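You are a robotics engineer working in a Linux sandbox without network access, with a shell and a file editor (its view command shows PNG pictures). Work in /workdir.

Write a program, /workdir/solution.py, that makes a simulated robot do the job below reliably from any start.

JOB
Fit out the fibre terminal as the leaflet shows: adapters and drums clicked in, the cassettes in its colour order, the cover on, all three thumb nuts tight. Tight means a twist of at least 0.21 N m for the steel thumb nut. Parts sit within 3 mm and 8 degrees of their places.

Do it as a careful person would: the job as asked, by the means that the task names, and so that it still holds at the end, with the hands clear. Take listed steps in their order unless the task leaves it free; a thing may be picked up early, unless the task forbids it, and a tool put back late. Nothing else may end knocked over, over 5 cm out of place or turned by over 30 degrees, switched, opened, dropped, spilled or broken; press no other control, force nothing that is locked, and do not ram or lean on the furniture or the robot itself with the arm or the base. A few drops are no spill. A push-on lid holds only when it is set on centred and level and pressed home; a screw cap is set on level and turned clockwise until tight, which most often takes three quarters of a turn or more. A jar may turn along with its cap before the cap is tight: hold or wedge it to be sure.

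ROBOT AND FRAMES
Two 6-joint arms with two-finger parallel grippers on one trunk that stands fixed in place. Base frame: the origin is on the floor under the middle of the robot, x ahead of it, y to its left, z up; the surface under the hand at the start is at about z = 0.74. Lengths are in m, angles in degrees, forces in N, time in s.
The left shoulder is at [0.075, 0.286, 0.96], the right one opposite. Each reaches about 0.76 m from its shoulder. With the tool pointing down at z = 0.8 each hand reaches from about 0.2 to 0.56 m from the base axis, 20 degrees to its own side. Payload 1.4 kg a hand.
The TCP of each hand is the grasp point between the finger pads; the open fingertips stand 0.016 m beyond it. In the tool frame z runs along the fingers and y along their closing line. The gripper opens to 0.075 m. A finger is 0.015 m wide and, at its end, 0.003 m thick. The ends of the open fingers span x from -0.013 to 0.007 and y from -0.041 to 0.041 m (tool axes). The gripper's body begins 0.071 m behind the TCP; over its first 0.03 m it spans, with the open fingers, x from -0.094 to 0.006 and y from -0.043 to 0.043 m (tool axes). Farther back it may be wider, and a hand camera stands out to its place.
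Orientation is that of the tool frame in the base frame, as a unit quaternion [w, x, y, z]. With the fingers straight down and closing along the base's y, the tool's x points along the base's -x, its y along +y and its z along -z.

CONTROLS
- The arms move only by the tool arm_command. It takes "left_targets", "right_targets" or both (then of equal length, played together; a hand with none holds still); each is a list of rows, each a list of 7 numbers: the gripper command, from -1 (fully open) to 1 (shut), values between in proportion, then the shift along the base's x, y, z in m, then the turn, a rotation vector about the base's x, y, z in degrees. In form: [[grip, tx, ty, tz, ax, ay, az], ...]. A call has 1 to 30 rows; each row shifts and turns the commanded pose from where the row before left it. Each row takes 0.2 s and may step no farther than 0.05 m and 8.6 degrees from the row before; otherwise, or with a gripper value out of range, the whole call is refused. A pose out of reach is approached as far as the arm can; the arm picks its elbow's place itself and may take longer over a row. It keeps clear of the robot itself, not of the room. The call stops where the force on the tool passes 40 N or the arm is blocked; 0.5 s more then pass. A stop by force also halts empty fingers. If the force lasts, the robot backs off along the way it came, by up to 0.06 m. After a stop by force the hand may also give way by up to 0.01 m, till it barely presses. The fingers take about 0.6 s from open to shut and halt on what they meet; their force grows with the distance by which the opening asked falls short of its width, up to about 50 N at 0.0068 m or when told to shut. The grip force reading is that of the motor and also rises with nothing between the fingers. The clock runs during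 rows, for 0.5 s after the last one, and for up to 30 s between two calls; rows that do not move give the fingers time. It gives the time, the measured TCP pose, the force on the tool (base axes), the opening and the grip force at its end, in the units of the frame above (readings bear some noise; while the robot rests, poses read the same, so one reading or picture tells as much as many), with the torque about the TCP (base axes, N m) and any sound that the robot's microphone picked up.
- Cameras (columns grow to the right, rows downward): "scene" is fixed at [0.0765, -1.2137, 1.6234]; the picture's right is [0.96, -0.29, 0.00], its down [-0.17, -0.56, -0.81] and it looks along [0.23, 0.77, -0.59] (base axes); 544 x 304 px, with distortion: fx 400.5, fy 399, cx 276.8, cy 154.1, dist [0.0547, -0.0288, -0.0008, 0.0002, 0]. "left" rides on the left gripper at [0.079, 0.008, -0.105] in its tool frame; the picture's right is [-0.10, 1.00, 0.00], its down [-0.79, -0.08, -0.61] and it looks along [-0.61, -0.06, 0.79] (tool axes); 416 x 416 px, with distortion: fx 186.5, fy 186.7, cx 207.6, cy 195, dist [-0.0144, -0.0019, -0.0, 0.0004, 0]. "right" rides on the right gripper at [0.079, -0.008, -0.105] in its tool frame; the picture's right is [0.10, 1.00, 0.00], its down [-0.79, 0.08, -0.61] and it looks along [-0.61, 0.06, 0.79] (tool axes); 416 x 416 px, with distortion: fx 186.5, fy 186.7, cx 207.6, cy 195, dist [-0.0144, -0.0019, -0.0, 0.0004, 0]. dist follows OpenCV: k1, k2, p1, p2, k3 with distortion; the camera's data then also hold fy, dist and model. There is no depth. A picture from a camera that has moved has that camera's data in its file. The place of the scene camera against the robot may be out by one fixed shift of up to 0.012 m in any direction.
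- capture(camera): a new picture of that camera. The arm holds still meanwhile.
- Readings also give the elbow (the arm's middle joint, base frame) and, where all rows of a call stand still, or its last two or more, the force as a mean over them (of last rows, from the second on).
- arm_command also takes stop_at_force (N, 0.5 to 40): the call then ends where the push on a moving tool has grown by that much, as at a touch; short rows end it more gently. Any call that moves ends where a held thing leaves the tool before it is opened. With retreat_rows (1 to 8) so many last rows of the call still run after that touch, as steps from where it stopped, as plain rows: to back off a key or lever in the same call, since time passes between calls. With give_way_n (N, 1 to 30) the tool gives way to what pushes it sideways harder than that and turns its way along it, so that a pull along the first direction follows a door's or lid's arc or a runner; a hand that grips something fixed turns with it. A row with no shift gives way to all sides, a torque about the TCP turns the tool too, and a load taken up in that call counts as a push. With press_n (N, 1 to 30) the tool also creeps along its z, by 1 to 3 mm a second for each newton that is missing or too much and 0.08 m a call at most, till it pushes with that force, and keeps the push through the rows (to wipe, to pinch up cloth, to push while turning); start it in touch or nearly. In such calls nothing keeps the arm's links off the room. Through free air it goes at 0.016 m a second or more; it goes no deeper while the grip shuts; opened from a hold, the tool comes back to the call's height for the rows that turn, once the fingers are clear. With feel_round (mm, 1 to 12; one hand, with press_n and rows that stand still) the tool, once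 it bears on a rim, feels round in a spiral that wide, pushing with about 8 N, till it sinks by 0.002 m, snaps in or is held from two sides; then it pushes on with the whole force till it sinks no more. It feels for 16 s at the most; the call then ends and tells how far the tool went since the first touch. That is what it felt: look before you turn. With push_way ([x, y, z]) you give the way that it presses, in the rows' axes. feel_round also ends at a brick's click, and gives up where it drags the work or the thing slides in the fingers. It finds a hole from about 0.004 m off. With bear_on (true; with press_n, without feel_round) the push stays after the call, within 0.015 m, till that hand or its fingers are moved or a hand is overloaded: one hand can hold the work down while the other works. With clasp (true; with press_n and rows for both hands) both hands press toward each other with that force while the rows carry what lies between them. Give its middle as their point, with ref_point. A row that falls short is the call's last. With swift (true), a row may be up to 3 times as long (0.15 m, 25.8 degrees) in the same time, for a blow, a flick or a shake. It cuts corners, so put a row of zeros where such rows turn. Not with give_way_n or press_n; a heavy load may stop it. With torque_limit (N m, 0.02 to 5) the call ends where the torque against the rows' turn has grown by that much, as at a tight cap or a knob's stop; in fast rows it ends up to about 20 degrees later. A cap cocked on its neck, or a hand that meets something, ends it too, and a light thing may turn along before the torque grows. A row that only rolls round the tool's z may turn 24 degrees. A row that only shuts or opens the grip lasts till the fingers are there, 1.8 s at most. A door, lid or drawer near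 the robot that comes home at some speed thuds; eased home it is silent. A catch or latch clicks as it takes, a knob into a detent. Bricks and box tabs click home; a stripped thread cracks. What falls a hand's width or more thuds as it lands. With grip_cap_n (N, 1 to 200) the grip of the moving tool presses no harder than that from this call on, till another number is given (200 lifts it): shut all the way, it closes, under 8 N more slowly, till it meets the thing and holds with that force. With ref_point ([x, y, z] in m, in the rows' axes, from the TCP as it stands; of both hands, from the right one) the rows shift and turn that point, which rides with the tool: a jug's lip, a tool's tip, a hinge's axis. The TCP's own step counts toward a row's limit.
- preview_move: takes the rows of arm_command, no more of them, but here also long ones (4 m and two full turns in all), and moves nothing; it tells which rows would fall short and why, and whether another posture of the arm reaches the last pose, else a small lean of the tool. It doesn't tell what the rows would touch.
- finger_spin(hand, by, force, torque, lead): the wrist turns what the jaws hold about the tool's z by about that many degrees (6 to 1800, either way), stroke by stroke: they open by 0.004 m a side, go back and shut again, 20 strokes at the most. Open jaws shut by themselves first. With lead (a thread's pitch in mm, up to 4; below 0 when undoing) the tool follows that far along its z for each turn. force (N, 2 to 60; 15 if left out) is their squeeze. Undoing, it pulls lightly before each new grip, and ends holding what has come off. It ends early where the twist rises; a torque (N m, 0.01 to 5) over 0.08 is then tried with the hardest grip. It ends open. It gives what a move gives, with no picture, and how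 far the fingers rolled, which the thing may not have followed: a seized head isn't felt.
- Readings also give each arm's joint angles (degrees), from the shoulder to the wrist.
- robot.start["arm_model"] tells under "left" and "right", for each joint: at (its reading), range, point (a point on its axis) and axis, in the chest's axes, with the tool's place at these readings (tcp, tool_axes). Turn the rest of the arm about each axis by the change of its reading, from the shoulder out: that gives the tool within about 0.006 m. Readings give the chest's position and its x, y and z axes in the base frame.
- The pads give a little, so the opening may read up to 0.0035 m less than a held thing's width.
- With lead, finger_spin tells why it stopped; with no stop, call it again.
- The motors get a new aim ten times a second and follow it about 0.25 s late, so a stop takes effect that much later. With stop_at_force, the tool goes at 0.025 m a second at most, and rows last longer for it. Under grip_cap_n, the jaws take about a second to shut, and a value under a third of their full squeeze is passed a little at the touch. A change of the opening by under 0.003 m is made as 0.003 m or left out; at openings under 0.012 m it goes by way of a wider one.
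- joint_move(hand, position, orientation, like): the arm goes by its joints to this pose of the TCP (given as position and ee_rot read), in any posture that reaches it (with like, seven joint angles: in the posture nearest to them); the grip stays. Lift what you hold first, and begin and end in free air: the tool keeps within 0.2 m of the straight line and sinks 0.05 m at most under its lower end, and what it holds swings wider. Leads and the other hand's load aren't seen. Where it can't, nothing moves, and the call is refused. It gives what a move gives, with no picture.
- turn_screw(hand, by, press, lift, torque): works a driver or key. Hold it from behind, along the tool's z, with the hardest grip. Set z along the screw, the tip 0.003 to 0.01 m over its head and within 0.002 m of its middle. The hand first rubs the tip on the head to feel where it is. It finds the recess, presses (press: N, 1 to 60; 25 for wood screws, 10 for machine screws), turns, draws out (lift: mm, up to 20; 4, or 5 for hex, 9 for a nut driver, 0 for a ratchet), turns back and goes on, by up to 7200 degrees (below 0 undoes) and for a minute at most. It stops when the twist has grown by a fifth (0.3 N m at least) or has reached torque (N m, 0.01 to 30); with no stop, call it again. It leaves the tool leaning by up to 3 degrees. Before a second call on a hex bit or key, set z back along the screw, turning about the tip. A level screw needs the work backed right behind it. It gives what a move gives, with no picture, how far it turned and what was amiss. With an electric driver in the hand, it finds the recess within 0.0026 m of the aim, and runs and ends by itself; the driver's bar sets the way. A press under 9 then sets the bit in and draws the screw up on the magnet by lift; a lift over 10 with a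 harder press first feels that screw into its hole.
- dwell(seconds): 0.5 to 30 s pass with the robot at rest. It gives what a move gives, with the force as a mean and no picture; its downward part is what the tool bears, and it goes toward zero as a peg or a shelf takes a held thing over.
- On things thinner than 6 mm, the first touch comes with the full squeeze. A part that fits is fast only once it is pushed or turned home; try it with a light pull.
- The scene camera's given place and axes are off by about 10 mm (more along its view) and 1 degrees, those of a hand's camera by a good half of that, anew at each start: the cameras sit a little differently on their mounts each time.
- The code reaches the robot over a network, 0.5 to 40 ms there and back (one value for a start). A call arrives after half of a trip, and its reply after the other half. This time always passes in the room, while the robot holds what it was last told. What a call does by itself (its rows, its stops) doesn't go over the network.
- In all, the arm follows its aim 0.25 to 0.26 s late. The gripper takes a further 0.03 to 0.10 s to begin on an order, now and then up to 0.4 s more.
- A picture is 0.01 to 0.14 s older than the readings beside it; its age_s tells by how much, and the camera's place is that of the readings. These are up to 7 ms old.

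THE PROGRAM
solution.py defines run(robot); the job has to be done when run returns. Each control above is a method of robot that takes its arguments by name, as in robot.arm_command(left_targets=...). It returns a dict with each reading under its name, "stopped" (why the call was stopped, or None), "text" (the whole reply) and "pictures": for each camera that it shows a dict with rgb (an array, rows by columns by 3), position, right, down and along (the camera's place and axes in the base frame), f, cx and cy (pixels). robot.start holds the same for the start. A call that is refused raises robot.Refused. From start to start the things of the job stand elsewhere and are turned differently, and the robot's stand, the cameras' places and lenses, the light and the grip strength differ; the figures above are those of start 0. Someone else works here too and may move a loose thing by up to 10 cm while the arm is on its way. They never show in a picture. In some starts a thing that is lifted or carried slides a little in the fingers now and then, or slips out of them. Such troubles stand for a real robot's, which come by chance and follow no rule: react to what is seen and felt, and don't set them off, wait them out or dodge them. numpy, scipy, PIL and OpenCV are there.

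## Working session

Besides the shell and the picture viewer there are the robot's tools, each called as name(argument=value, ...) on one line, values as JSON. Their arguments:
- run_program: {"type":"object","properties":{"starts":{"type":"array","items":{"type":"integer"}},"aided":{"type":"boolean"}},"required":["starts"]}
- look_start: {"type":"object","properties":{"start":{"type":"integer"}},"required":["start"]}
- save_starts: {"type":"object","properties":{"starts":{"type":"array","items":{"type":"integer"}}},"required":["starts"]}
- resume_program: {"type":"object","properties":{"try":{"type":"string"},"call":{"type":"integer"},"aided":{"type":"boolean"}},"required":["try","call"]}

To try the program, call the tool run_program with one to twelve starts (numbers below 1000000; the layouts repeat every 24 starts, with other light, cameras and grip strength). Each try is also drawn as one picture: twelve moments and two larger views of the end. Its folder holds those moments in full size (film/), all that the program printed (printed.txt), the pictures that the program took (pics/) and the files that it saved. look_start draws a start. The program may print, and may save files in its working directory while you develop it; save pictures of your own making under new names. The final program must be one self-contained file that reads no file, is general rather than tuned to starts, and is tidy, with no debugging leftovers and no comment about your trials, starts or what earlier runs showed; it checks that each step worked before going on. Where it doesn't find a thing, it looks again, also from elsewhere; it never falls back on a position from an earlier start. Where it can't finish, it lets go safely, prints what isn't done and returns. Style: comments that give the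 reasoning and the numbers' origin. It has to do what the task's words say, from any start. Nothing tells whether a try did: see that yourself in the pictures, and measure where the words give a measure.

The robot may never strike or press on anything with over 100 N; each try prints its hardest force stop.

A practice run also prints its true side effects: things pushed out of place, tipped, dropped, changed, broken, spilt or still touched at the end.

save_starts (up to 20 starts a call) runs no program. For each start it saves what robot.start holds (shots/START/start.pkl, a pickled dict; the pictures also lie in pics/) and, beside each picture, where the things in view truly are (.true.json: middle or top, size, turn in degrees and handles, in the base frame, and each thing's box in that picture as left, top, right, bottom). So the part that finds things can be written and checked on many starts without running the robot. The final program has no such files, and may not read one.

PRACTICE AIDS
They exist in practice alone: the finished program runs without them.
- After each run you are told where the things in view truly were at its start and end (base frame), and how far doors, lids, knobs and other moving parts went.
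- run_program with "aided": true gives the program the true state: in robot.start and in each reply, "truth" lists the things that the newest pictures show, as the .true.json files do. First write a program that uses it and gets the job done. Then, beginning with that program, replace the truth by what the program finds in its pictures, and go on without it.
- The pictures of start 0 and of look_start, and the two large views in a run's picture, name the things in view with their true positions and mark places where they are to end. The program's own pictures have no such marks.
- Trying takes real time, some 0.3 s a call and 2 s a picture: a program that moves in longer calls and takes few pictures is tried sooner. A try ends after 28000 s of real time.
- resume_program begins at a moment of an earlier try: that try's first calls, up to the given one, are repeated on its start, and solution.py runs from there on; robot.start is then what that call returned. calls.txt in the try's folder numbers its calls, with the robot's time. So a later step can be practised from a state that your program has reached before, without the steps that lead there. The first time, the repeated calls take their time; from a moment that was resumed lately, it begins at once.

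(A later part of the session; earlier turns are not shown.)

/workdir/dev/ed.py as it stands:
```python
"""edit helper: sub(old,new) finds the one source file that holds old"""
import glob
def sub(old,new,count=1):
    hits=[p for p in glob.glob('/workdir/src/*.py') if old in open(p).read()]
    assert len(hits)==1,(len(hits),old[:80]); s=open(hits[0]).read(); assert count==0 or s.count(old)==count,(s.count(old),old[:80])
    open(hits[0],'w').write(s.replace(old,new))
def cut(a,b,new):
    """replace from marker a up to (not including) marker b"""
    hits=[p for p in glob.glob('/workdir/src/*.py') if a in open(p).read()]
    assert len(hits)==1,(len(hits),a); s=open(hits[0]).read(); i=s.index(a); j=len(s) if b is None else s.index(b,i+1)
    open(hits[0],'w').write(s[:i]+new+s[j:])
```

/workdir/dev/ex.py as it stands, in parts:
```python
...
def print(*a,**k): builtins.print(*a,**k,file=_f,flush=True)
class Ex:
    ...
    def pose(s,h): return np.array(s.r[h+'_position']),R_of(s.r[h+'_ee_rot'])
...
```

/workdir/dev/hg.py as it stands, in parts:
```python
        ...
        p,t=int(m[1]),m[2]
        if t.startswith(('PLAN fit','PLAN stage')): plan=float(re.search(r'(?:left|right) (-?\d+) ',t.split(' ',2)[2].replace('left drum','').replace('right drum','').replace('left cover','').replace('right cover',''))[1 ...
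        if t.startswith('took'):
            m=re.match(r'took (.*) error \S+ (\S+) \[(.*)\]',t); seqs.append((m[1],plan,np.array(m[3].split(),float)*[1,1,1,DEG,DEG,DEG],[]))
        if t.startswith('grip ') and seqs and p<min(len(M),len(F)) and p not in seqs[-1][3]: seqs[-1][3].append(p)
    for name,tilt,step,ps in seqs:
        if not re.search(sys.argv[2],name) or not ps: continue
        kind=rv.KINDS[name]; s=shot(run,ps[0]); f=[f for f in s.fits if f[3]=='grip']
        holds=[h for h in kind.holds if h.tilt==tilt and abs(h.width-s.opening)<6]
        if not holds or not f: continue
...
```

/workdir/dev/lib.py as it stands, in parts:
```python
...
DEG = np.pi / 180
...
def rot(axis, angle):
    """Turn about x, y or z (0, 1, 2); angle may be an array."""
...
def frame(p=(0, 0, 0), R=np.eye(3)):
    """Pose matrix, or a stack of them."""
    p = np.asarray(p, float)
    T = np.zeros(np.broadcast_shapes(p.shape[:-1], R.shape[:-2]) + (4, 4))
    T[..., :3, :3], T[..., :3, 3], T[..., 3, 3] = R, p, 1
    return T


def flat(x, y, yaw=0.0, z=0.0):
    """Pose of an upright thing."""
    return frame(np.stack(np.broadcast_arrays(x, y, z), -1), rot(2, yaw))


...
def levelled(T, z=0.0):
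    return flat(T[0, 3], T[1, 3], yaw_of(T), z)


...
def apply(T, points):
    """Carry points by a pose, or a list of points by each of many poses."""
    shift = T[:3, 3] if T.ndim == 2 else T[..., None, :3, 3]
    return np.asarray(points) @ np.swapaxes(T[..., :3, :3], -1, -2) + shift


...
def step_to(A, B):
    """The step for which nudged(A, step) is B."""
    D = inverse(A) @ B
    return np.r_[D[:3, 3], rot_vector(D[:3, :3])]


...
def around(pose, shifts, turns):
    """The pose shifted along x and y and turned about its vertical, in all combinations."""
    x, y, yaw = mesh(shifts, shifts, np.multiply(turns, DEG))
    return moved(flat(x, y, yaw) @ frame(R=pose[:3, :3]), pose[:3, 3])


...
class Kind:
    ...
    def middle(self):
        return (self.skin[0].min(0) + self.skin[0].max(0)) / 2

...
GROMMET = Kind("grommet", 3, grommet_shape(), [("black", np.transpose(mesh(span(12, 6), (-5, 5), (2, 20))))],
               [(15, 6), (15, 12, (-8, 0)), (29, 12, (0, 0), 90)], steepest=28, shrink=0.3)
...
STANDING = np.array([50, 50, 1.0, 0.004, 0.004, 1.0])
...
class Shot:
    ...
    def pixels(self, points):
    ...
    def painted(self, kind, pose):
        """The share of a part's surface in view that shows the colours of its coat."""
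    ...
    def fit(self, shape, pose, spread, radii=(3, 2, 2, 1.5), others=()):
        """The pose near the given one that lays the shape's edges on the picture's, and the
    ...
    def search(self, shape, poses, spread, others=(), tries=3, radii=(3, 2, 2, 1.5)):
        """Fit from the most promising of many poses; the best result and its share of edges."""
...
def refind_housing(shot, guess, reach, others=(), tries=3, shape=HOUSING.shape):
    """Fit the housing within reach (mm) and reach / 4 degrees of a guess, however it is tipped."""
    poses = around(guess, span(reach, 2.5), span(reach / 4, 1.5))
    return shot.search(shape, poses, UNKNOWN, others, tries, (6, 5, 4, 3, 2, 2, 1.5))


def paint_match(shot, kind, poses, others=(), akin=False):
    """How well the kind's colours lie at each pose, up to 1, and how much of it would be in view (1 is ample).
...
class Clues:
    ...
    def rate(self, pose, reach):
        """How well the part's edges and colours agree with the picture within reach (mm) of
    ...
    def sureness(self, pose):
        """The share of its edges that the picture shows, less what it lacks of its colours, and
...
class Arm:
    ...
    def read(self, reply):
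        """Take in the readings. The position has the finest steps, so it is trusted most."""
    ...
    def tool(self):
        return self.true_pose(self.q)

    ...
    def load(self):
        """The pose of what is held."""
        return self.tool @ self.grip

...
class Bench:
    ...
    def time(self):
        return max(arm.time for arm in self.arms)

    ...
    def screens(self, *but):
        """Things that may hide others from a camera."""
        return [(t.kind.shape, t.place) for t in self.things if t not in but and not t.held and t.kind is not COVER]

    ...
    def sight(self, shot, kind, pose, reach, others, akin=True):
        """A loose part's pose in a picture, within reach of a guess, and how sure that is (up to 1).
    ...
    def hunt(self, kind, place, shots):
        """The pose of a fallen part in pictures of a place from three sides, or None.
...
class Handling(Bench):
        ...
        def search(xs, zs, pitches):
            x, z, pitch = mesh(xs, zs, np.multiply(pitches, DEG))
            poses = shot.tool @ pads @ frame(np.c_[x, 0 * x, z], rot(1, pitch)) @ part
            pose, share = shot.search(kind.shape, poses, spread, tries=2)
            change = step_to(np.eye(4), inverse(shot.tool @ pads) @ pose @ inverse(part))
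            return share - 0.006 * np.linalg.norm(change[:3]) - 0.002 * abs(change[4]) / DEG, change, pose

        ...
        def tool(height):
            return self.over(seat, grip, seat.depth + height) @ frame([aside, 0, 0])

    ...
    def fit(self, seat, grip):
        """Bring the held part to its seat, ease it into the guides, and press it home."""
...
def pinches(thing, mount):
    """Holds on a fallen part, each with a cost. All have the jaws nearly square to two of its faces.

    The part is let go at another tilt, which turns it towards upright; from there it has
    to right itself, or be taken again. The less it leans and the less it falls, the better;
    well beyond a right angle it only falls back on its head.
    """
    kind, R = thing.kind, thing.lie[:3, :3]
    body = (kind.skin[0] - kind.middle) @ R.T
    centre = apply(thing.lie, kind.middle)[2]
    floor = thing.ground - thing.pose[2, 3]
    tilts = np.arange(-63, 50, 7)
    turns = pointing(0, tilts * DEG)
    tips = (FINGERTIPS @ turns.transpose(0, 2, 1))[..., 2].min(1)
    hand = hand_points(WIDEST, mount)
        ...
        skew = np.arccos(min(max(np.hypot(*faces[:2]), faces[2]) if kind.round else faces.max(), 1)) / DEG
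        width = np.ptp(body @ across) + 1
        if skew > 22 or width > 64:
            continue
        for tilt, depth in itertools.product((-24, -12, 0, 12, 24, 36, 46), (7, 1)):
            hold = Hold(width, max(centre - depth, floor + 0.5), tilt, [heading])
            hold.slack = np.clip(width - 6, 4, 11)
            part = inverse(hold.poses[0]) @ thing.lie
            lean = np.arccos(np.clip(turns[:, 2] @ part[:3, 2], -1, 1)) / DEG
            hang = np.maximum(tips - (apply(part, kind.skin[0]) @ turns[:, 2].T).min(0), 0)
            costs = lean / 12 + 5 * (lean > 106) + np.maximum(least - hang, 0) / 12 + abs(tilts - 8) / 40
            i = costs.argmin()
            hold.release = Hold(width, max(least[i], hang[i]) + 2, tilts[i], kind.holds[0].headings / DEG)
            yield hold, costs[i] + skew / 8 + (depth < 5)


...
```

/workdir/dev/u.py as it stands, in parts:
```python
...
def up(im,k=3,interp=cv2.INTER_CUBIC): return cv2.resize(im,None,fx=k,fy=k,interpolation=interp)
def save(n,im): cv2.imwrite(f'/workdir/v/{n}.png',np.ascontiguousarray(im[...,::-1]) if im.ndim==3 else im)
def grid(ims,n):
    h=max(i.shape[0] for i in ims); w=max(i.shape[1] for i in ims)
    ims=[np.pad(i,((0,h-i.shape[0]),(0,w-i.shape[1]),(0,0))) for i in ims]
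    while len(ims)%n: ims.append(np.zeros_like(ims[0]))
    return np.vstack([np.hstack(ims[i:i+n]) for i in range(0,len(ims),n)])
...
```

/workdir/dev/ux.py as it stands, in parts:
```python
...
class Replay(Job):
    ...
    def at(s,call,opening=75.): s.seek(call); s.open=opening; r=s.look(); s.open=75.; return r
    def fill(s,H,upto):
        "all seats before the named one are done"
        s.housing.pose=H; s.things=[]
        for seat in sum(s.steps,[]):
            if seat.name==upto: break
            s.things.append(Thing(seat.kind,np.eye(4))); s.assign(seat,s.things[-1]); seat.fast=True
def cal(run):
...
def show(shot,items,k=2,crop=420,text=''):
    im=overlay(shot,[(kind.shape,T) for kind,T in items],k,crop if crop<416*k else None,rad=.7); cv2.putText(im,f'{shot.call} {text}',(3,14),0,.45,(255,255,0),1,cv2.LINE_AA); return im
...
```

```bash
cd /workdir/dev; export OMP_NUM_THREADS=1; python - <<'E'
s=open('hg.py').read()
s=s.replace("        if t.startswith(('PLAN fit','PLAN stage')): plan=","        if t.startswith(('PLAN fit','PLAN stage')): fit='PLAN fit' in t; plan=")
s=s.replace("seqs.append((m[1],plan,","seqs.append((m[1],(plan,fit),").replace("for name,tilt,step,ps in seqs","for name,(tilt,fit),step,ps in seqs").replace("abs(h.width-s.opening)<6]","abs(h.width-s.opening)<6 and not(fit and h.rough)]")
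open('hg.py','w').write(s)
E
PYTHONPATH=.:$PYTHONPATH python hg.py lib_v2 'grommet' /tmp/oldg.pkl & PYTHONPATH=.:$PYTHONPATH python hg.py lib 'grommet' /tmp/newg.pkl; wait;  python - <<'E'
import pickle,numpy as np,re
np.set_printoptions(precision=1,suppress=True,linewidth=200)
O=pickle.load(open('/tmp/oldg.pkl','rb')); R=pickle.load(open('/tmp/newg.pkl','rb')); O={r[:2]:r for r in O}; B=pickle.load(open('/tmp/new.pkl','rb')); T=[]
for run in sorted({r[0] for r in R}):
    base=np.median([r[8][2] for r in B if r[0]==run and r[2]!='grommet'])
    for r in R:
        if r[0]==run and r[3]==0:
            m=re.search(r'grommet (\S+) \[(.*?)\] (\S+) (\S+) => \[(.*?)\]',r[10]); ch=np.array(m[2].split(),float); st=np.array(m[5].split(),float)
            T.append((r[4],r[8][2]-base,O[r[:2]][8][2]-base,r[8][2]-base-st[2],ch[0],ch[2],st[0],st[2],O[r[:2]][7]-r[6],r[7]-r[6]))
T=np.array(T); print('hold, ez new, ez old, prior only, change x z, step x z, tilt err old new'); print(T[np.argsort(T[:,0])]); print(np.median(T,0),T.std(0))
E
```

```text
149
149
hold, ez new, ez old, prior only, change x z, step x z, tilt err old new
[[-8.   0.9  1.1 -0.3 -0.1  2.2  0.3  1.2  0.1  0.1]
 [ 8.  -1.2 -1.1 -1.8  1.3  0.7  1.3  0.6 -0.5 -0.5]
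 [ 8.   1.   0.8 -1.4 -2.3  4.  -1.1  2.4  0.4  0.2]
 [ 8.  -0.8 -0.8 -1.1  3.5  0.1  3.2  0.3 -0.5 -0.4]
 [ 8.  -0.6 -0.7 -1.2  3.   0.6  2.9  0.6  0.7  0.5]
 [ 8.  -0.7  4.2 -2.5  5.2  2.2  5.2  1.8 20.2 -0.6]
 [ 8.  -0.4 -0.4 -1.5  2.8  1.3  2.8  1.1  0.5  0.5]
 [ 8.  -0.8 -0.7 -0.5  2.5 -0.7  2.1 -0.3  0.6  0.6]
 [ 8.   3.2  3.3  2.3 -2.3  1.5 -1.8  0.9 -0.7 -0.8]
 [ 8.   0.2  0.5  0.2  3.2 -0.3  2.8 -0.  -1.4 -1.5]
 [ 8.  -0.6 -0.6 -1.4  1.9  1.1  2.   0.8 -1.1 -1.2]
 [ 8.  -1.2 -1.2 -1.1  2.9 -0.4  2.5 -0.1  0.4  0.4]
 [ 8.  -0.8 -0.7 -0.7  3.3 -0.4  2.9 -0.1 -0.5 -0.4]
 [ 8.  -0.5  1.2 -0.4  3.6 -0.4  3.2 -0.1  0.2  0.1]
 [ 8.  -1.4 -1.2 -1.3  2.7 -0.3  2.4 -0.1 -1.8 -2. ]
 [ 8.  -1.  -1.2 -0.3  2.7 -1.3  2.2 -0.7 -0.5 -0. ]
 [ 8.  -2.4 -2.5 -5.4  2.9  4.3  3.7  3.   0.7  0.7]
 [ 8.  -1.3 -1.2 -0.4  4.9 -1.9  3.9 -0.9  0.2  0. ]
 [ 8.  -0.3 -0.4 -0.7  1.4  0.6  1.5  0.4  0.4  0.4]
 [ 8.  -2.7 -2.5 -6.  -5.9  5.7 -3.9  3.3  0.3  0.1]
 [ 8.   1.8  1.7  3.   2.6 -2.   1.9 -1.2 -0.9 -0.4]
 [ 8.   0.5  0.5 -0.   2.6  0.5  2.5  0.5 -0.9 -0.6]
 [ 8.   0.4  0.3  1.   4.  -1.3  3.3 -0.6  0.6  0.4]
 [ 8.   1.2  1.3  1.1  1.8  0.1  1.7  0.1  0.5  0.4]
 [ 8.  -1.2 -1.1 -0.   5.6 -2.4  4.4 -1.2  0.6  0.2]
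 [ 8.  -0.5 -0.3 -0.7  3.3  0.   3.   0.2  0.8  0.4]
 [ 8.   3.4  3.3  2.9 -1.2  0.8 -0.8  0.5  0.1  0.1]
 [ 8.  -0.6 -0.5 -0.6  2.5 -0.3  2.2 -0.  -0.7 -0.8]
 [ 8.  -0.5  0.1 -0.1  3.3 -0.9  2.8 -0.4  0.1 -0.8]
 [ 8.  -0.   0.  -0.8  1.6  1.   1.7  0.8  0.4  0.4]
 [ 8.  -0.2 -0.3 -1.1  1.7  1.2  1.9  0.9  0.3  0.3]
 [ 8.   0.5  0.6 -0.5  1.8  1.4  2.1  1.  -0.5 -0.9]
 [ 8.  -0.7 -0.7 -0.8  3.4 -0.1  3.1  0.1 -0.7 -0.6]
 [22.   1.   2.5  0.2 -0.4  1.  -0.1  0.8 -0.3 -0.7]
 [22.  -1.1 -0.6 -0.4  3.9 -1.3  3.1 -0.7  0.4  0. ]
 [22.   0.7  1.   1.   6.  -0.9  5.  -0.3 -0.2 -0.5]
 [28.  -0.2  0.7  0.1  6.  -0.7  4.9 -0.3  0.9  0.7]
 [28.   3.   2.9 -0.2 -5.7  4.5 -3.8  3.2  0.6  0.2]
 [35.  -2.2 -6.2 -9.4  2.8  7.3  2.7  7.2 16.1 -0.7]]
[ 8.  -0.5 -0.3 -0.5  2.7  0.1  2.5  0.3  0.2  0. ] [7.4 1.4 1.8 2.2 2.6 2.1 2.  1.5 4.1 0.6]
```

```bash
cd /workdir/dev; export OMP_NUM_THREADS=1; grep capture ../runs/035_start417/calls.txt | awk '$1>1150 {printf "%s:%d ", $1, $2}'; echo; PYTHONPATH=.:$PYTHONPATH python cs.py 035_start417 2190 9999 max=48 n=8 s=200
```

```text
1151:1647 1158:1656 1166:1666 1169:1673 1173:1676 1181:1684 1184:1691 1187:1698 1190:1702 1193:1707 1196:1731 1199:1738 1202:1742 1205:1747 1208:1771 1211:1778 1214:1782 1217:1787 1220:1810 1223:1816 1226:1821 1229:1826 1232:1849 1235:1855 1238:1859 1241:1865 1244:1888 1247:1894 1250:1898 1253:1904 1256:1925 1260:1932 1263:1936 1266:1941 1269:1964 1272:1971 1275:1975 1278:1980 1281:2001 1284:2008 1287:2012 1290:2017 1293:2036 1297:2041 1306:2050 1310:2054 1317:2060 1320:2064 1324:2069 1335:2079 1338:2083 1344:2088 1354:2104 1362:2113 1366:2117 1372:2122 1375:2125 1381:2132 1385:2135 1390:2140 1394:2144 1401:2150 1405:2156 1412:2162 1415:2166 1418:2169 1421:2173 1424:2176 1427:2179 1430:2182 1433:2185 1437:2192 1441:2196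 1444:2200 1447:2203 1451:2207 1454:2210 1458:2225 1461:2229 1464:2234 1467:2251 1470:2255 1473:2260 1476:2280 1479:2284 1482:2288 1485:2295 1488:2317 1491:2319 1494:2323 1497:2326 1500:2328 1503:2332 1507:2341 1510:2344 1513:2347 1516:2350 1519:2353 1522:2356 1525:2365 1529:2371 1532:2378 1536:2412 1540:2419 1549:2428 1552:2434 1560:2441 1563:2448 1567:2454 1570:2458 1573:2462 1576:2467 1579:2490 1584:2496 1594:2505 1597:2509 1604:2516 1607:2520 1610:2523 1619:2532 1622:2538 1626:2549 1629:2555 1632:2560 1635:2568 1639:2594 1642:2599 1645:2603 1648:2610 1652:2636 1655:2640 1665:2649 1668:2654 1673:2658 1679:2664 1684:2668 1694:2686 1702:2698 1707:2705 1710:2712 1713:2716 1716:2721 1719:2728 1722:2753 1726:2758 1737:2768 1740:2774 1748:2784 1751:2789 1754:2792 1757:2795 1760:2798 1764:2802 1767:2805 1771:2812 1774:2815 1777:2818 1780:2821 1783:2824 1786:2827 1789:2837 1792:2839 1795:2843 1798:2845 1801:2848 1804:2851 1808:2859 1811:2861 1814:2865 1817:2868 1820:2871 1823:2874 1826:2878 1829:2881 1832:2886 1835:2914 1839:2918 1849:2928 1852:2934 1861:2950 1864:2956 1867:2964 1870:2988 1874:2991 1883:3000 1886:3005 1894:3015 1897:3018 1900:3023 1903:3047 1907:3051 1918:3061 1921:3066 1930:3076 1933:3083 1936:3090 1939:3113 1943:3117 1953:3127 1956:3132 1965:3142 1968:3146 1971:3151 1974:3174 1978:3178 1989:3187 1992:3192 
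136 pictures
```

View /workdir/v/a.png

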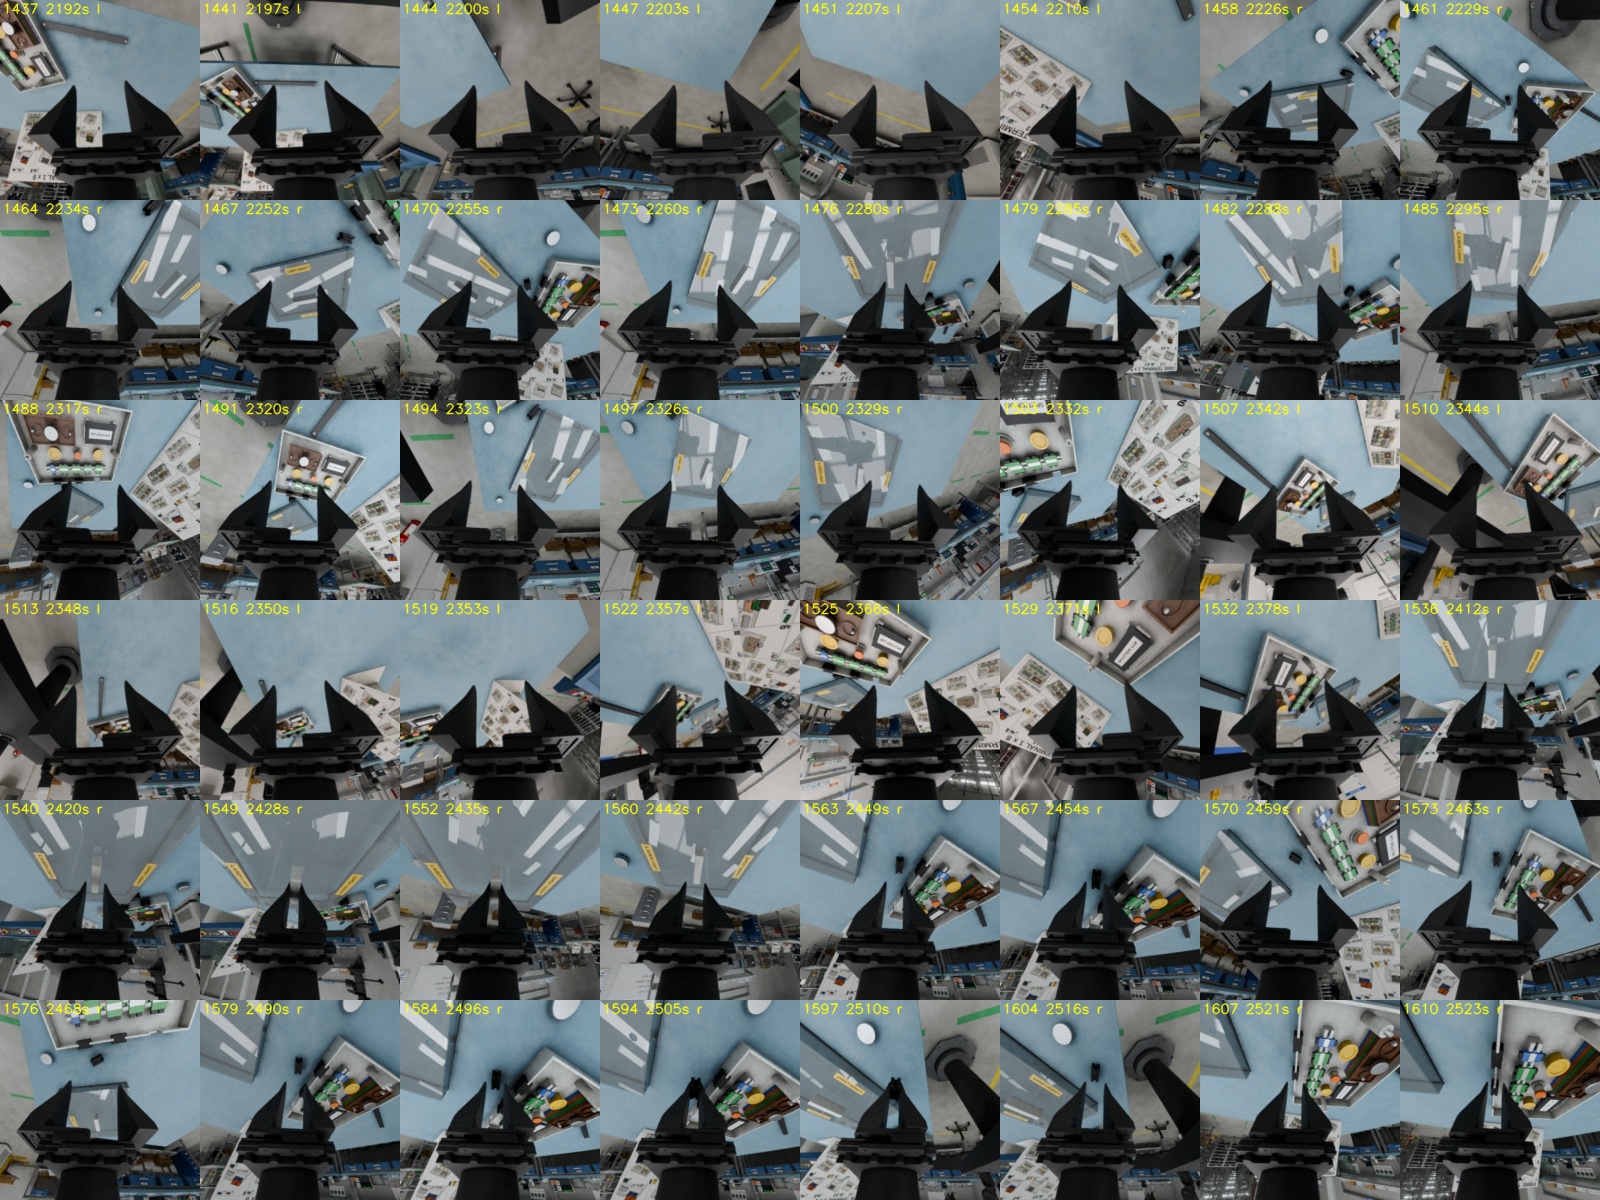

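```bash
cd /workdir/dev; export OMP_NUM_THREADS=1; cat > /tmp/g4.py <<'E'
from ux import *
import io
j=cal('035_start417'); DEV.f=io.StringIO(); j.fill(flat(480,-72,25*DEG),'grommet 3')
ims=[]
for c,o in ((1158,14),(1166,29),(1169,29),(1173,29),(1181,14),(1184,29),(1196,29),(1208,29),(1293,29),(1297,29),(1563,29),(1567,29),(1579,29),(1584,29),(1622,75),(1652,29),(1655,29),(1665,14),(1707,29),(1722,29),(1835,29),(1849,29),(1870,29),(1989,29)):
    s=j.at(c,float(o)); u,v=s.pixels(apply(s.tool,[0,0,30])).astype(int)
    im=cv2.resize((np.clip((s.rgb[max(v-75,0):v+55,u-65:u+65]/255.)**.7,0,1)*255).astype(np.uint8),(260,260),interpolation=cv2.INTER_CUBIC); cv2.putText(im,str(c),(3,14),0,.5,(255,255,0),1); ims.append(im)
save('a',grid(ims,6))
E
PYTHONPATH=.:$PYTHONPATH python /tmp/g4.py
```

```text
(no output)
```

View /workdir/v/a.png

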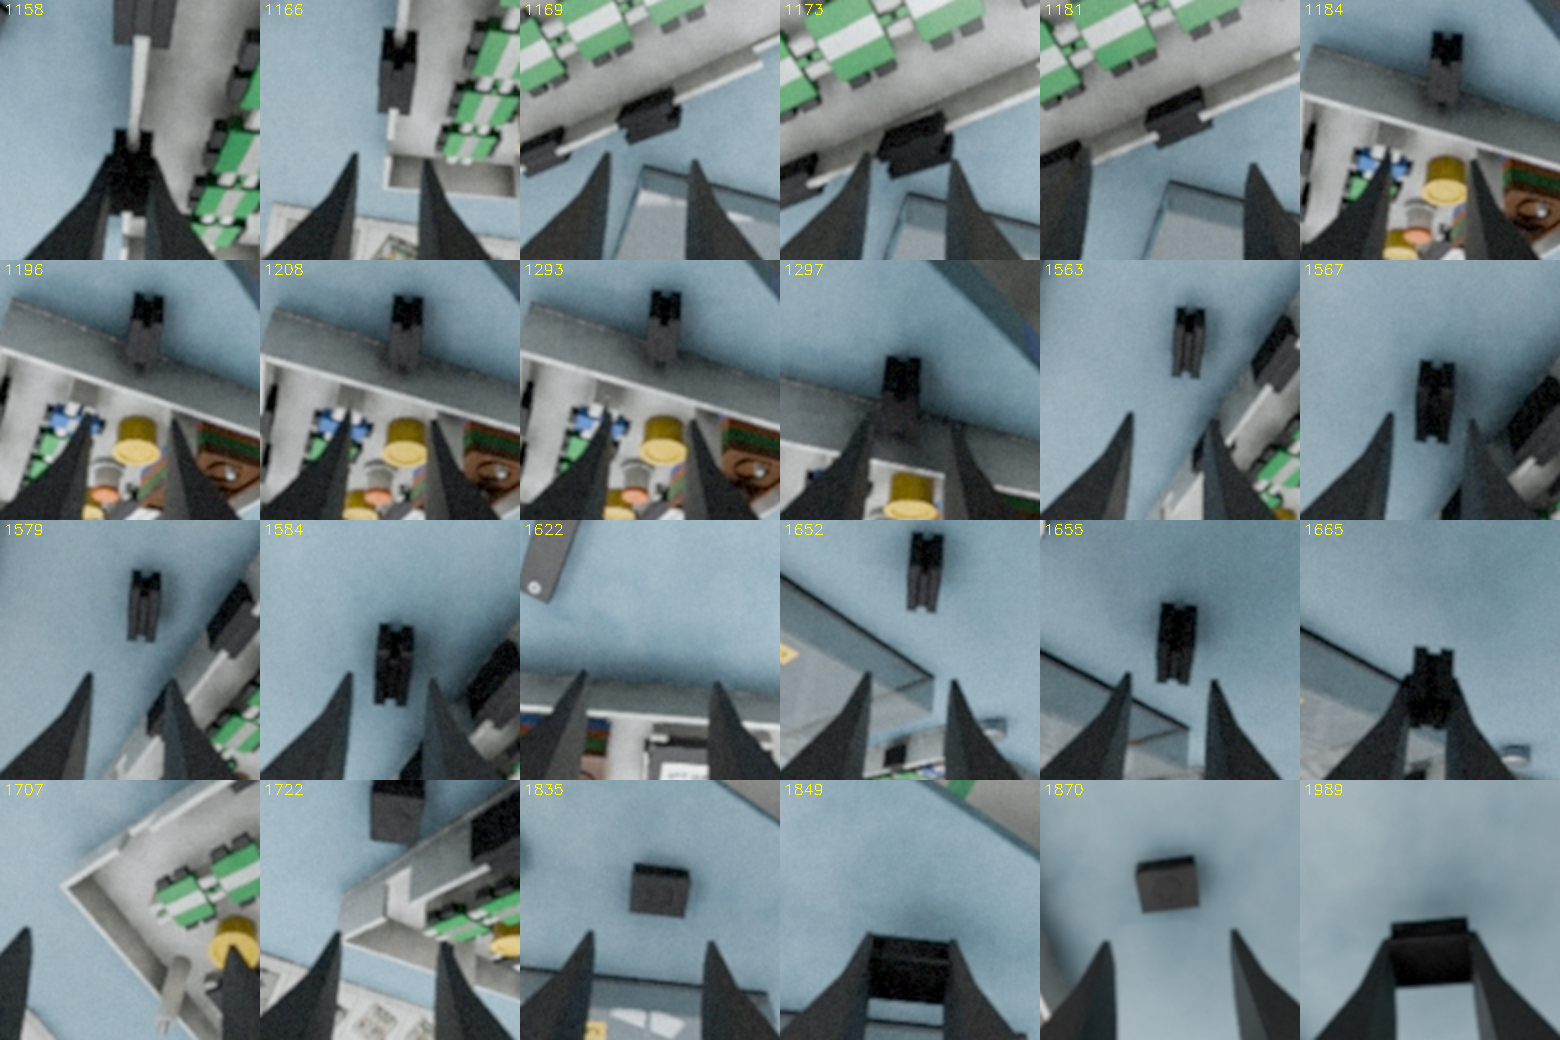

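```bash
cd /workdir/dev; export OMP_NUM_THREADS=1; cat > /tmp/g4.py <<'E'
from ux import *
import io
j=cal('035_start417'); DEV.f=io.StringIO(); j.fill(flat(480,-72,25*DEG),'grommet 3')
ims=[]
for c in (1722,1726,1737,1740,1748,1835,1839,1849,1852,1861,1864,1870,1874,1883,1886,1894,1903,1907,1918,1921,1930,1939,1943,1953,1956,1965,1974,1978,1989,1992):
    s=j.at(c,29.); u,v=s.pixels(apply(s.tool,[0,0,30])).astype(int)
    im=cv2.resize((np.clip((s.rgb[max(v-95,0):v+55,u-75:u+75]/255.)**.7,0,1)*255).astype(np.uint8),(260,260),interpolation=cv2.INTER_CUBIC); cv2.putText(im,f'{c} t{np.degrees(np.arcsin(s.tool[2,0])):.0f} {DEV.xyw(s.tool)[:4]}',(3,14),0,.42,(255,255,0),1); ims.append(im)
save('a',grid(ims,6)); print([(h.tilt,round(h.pose[2,0],2)) for h in GROMMET.holds[:3]])
E
PYTHONPATH=.:$PYTHONPATH python /tmp/g4.py
```

```text
[(-8, np.float64(0.14)), (0, np.float64(0.0)), (8, np.float64(-0.14))]
```

View /workdir/v/a.png

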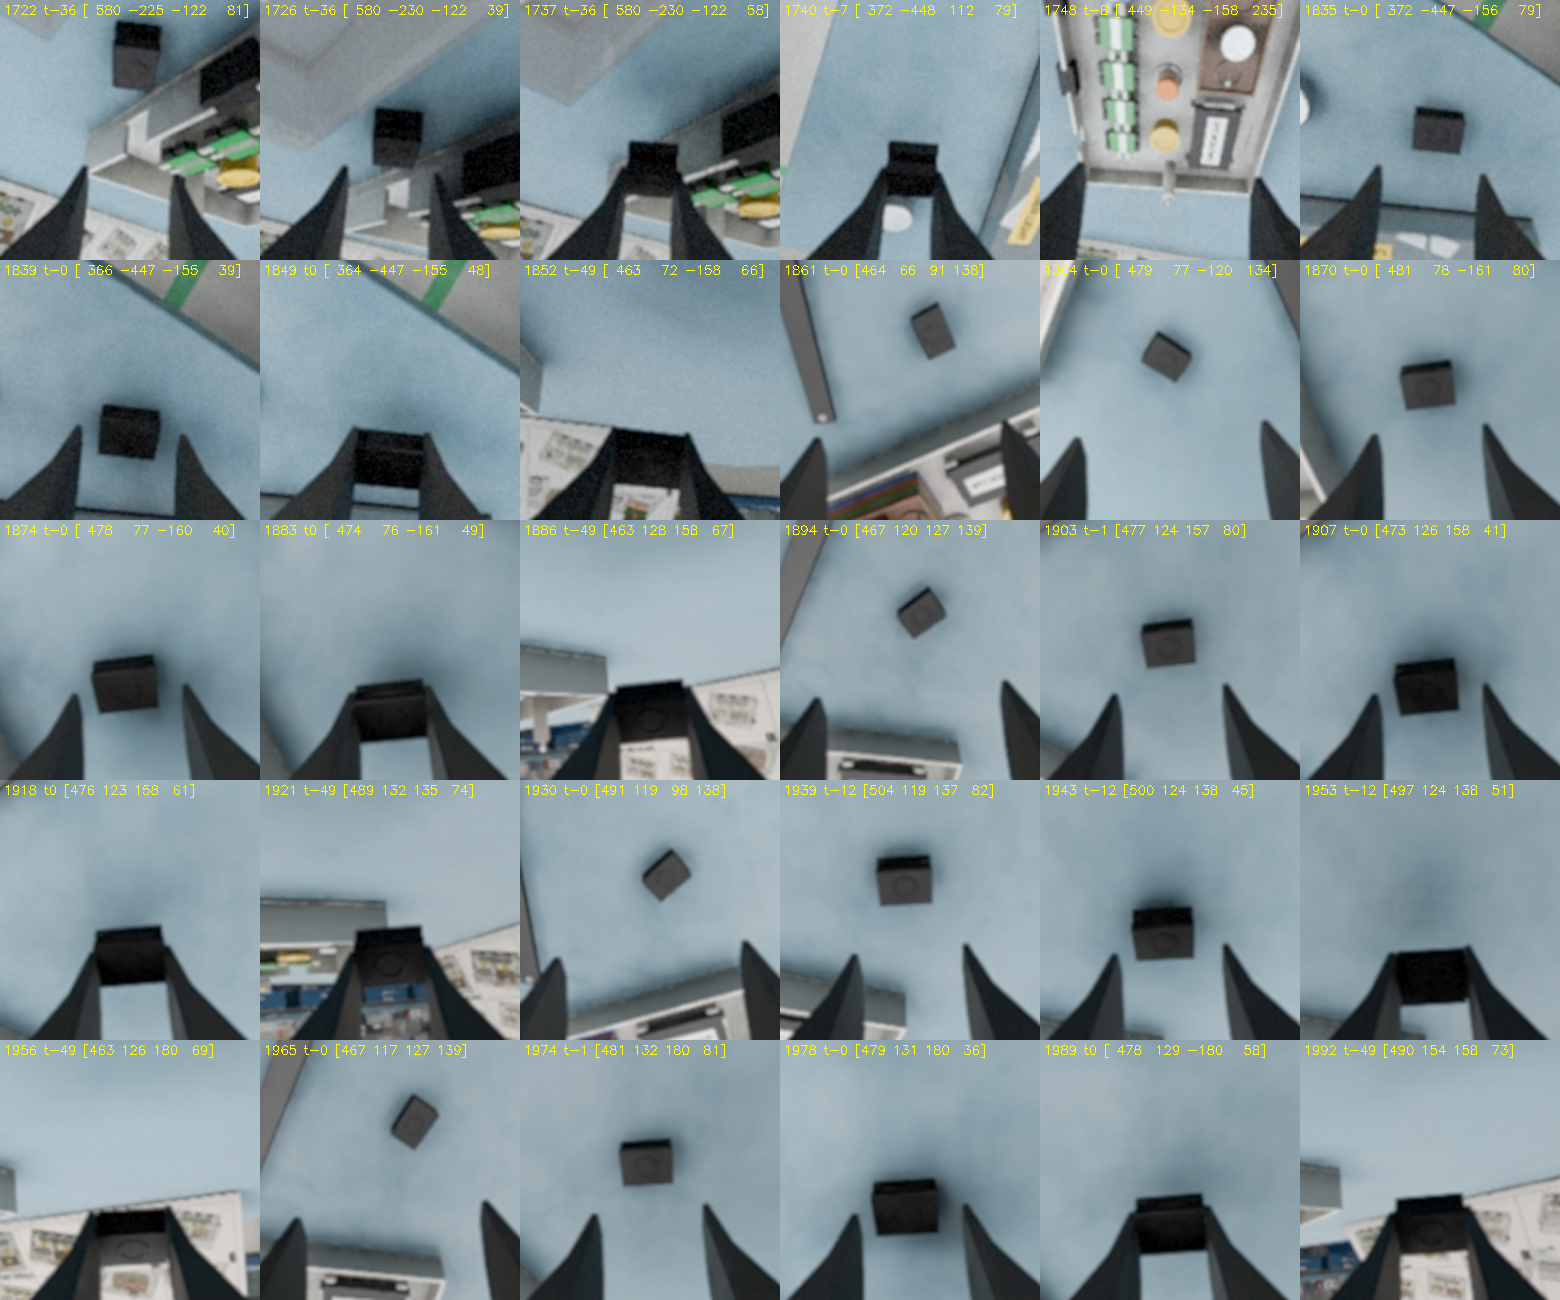

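```bash
cd /workdir/dev; export OMP_NUM_THREADS=1; cat > /tmp/e.py <<'E'
from ed import *
sub('''    to right itself, or be taken again. The less it leans and the less it falls, the better;
    well beyond a right angle it only falls back on its head.
''','''    to right itself, or be taken again. The less it leans and the less it falls, the better.
    Unless its middle is well over its underside it topples onto a side, and well beyond
    a right angle it only falls back on its head.
''')
sub('''            lean = np.arccos(np.clip(turns[:, 2] @ part[:3, 2], -1, 1)) / DEG
''','''            up = turns[:, 2] @ part[:3, :3]
            topples = np.hypot(*(up[:, :2] / kind.half).T) > 0.9 * up[:, 2] / kind.middle[2]
            lean = np.maximum(np.arccos(np.clip(up[:, 2], -1, 1)) / DEG, 90 * topples)
''')
E
PYTHONPATH=.:$PYTHONPATH python /tmp/e.py; ../build; cat > /tmp/g5.py <<'E'
from ux import *
import io,time
j=cal('035_start417'); DEV.f=io.StringIO()
def setup(c):
    j.fill(flat(480,-72,25*DEG),'grommet 3'); s=j.at(c)
    H=max((refind_housing(s,g,25) for g in around(flat(480,-72,25*DEG),(-30,0,30),(-6,6))),key=lambda r:r[1]); j.fill(levelled(H[0]),'grommet 3'); return H[1]
def where(s,d=245): return (s.pose[:3,3]+s.tool[:3,:3]@[-np.sin(16*DEG),0,np.cos(16*DEG)]*(s.pose[2,3]/-(s.tool[:3,:3]@[-np.sin(16*DEG),0,np.cos(16*DEG)])[2]))
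ims=[]
for cs,after in (((1187,1190,1193),(1196,1208,1293,1297)),((1458,1461,1464),()),((1570,1573,1576),(1579,1584))):
    print('housing',setup(cs[0])); shots=[j.at(c) for c in cs]; place=where(shots[0]); t=time.time()
    pose=j.hunt(GROMMET,place,shots); print(cs,place,None if pose is None else DEV.xyw(pose),round(time.time()-t))
    if pose is None: continue
    clues=j.clues(shots,GROMMET); mid=apply(pose,GROMMET.middle); up=levelled(pose,0) if pose[2,2]>0 else levelled(pose@frame(R=rot(0,np.pi)),0); up[:2,3]=mid[:2]
    flip=up@frame([0,0,22],rot(0,np.pi))
    for n,P in (('up',up),('flip',flip)): print('  ',n,[round(float(c.rate(P,4)[0]),2) for c in clues],[round(float(c.sureness(P)),2) for c in clues])
    for c in after:
        s=j.at(c,29.); DEV.f=io.StringIO(); P,sure=j.sight(s,GROMMET,up,24,j.screens())
        m=paint_match(s,GROMMET,P[None],j.screens(),True); sh=s.fit(GROMMET.shape,P,STANDING)[1]
        F=P@frame([0,0,22],rot(0,np.pi))
        print('   sight',c,DEV.six(step_to(up,P)),round(sure,2),'match',m[0].round(2).tolist(),'share',round(sh,2),'flipped',round(s.fit(GROMMET.shape,F,STANDING)[1],2),'painted',round(s.painted(GROMMET,P),2))
        ims.append(show(s,[(GROMMET,P)],5,400))
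save('a',grid(ims,3))
E
PYTHONPATH=.:$PYTHONPATH python /tmp/g5.py
```

```text
housing 0.6809692074709742
(1187, 1190, 1193) [ 361.8 -174.1    0. ] [ 362 -174 -139    0    2] 16
   up [0.56, 0.48, 0.67] [0.78, 0.92, 0.93]
   flip [0.42, 0.43, 0.56] [0.73, 0.83, 0.86]
   sight 1196 [-1.2 -1.4  0.   0.   0.   1.4] 0.46 match [-0.38] share 0.71 flipped 0.69 painted 0.96
   sight 1208 [-2.3 -8.1  0.   0.   0.   7.1] 0.25 match [-0.17] share 0.48 flipped 0.47 painted 0.98
   sight 1293 [  0.  -17.9   0.    0.    0.    8.2] 0.31 match [-0.3] share 0.57 flipped 0.48 painted 0.7
   sight 1297 [-0.5 -1.2  0.   0.   0.  -0.4] 0.31 match [-0.42] share 0.54 flipped 0.43 painted 0.96
housing 0.6381243628950051
(1458, 1461, 1464) [ 385.6 -328.2    0. ] [ 489 -227   46    0    1] 17
   up [0.71, 0.73, 0.45] [0.79, 0.93, 0.84]
   flip [0.61, 0.55, 0.35] [0.81, 0.89, 0.85]
housing 0.6202603282399547
(1570, 1573, 1576) [ 491.7 -225.8    0. ] [ 491 -226 -134    0    1] 17
   up [0.8, 0.77, 0.75] [0.95, 1.04, 0.85]
   flip [0.57, 0.69, 0.68] [0.96, 1.0, 0.85]
   sight 1579 [-1.   0.6 -0.   0.   0.  -0.2] 0.9 match [0.75] share 0.85 flipped 0.69 painted 0.96
   sight 1584 [-2.1  0.2  0.   0.   0.  -0.5] 0.65 match [0.5] share 0.69 flipped 0.64 painted 0.97
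```

View /workdir/v/a.png

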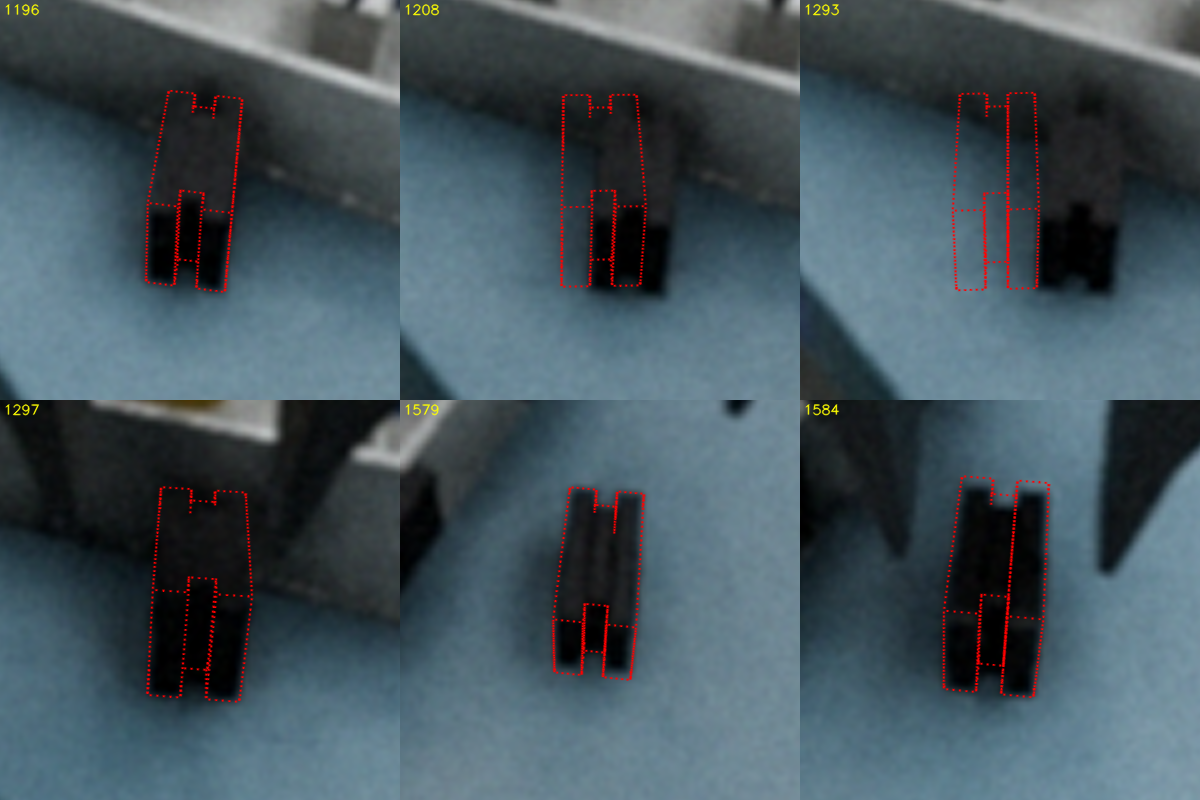

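```bash
cd /workdir; diff <(cat versions/src_v2/*) <(cat src/*) | head -90; md5sum solution.py versions/v2.py
```

```text
738a739,747
>     def painted(self, kind, pose):
>         """The share of a part's surface in view that shows the colours of its coat."""
>         points, normals, colours = kind.skin
>         points = apply(pose, points)
>         front = (((self.pose[:3, 3] - points) * (normals @ pose[:3, :3].T)).sum(1) > 0) & self.shows(points)
>         pixels = np.rint(self.pixels(points[front])).astype(int)
>         hits = [self.colours[AKIN.get(colour, colour)][v, u] for colour, (u, v) in zip(colours[front], pixels)]
>         return sum(hits) / (len(hits) + 1)
> 
1956c1965,1967
<         spread = [step_to(part, nudged(np.eye(4), step) @ part) for step in np.diag(BETWEEN_PADS)]
---
>         blind = kind is GROMMET  # it shows only its black outline, which is the same over 30 degrees of pitch
>         spread = np.diag(BETWEEN_PADS * [1, 1, 1, 1, 0.05 if blind else 1, 1])
>         spread = [step_to(part, nudged(np.eye(4), step) @ part) for step in spread]
1965,1967c1976,1983
<         near = search(span(4, 0.7) if fresh else [0], [0], [0])
<         far = search(span(12, 1), span(10, 2), span(6, 1.5) if kind is COVER else span(24, 4))
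<         merit, change, pose = far if far[0] > near[0] + 0.05 else near
---
>         # A slide, and then a pitch, has to explain the picture clearly better. Edges
>         # in the background may fit as well as the part's own, but they lack its colours.
>         merit, change, pose = search(span(4, 0.7) if fresh else [0], [0], [0])
>         near = merit,  #dbg
>         for pitches in [[0]] if blind else [[0], span(6, 1.5) if kind is COVER else span(24, 4)]:
>             far = search(span(12, 1), span(10, 2), pitches)
>             if far[0] > merit + 0.05 + max(shot.painted(kind, pose) - shot.painted(kind, far[2]), 0):
>                 merit, change, pose = far
2511,2512c2527,2529
<     to right itself, or be taken again. The less it leans and the less it falls, the better;
<     well beyond a right angle it only falls back on its head.
---
>     to right itself, or be taken again. The less it leans and the less it falls, the better.
>     Unless its middle is well over its underside it topples onto a side, and well beyond
>     a right angle it only falls back on its head.
2536c2553,2555
<             lean = np.arccos(np.clip(turns[:, 2] @ part[:3, 2], -1, 1)) / DEG
---
>             up = turns[:, 2] @ part[:3, :3]
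>             topples = np.hypot(*(up[:, :2] / kind.half).T) > 0.9 * up[:, 2] / kind.middle[2]
>             lean = np.maximum(np.arccos(np.clip(up[:, 2], -1, 1)) / DEG, 90 * topples)
cf830e9466459cc23ac80e903977363b  solution.py
cf830e9466459cc23ac80e903977363b  versions/v2.py
```

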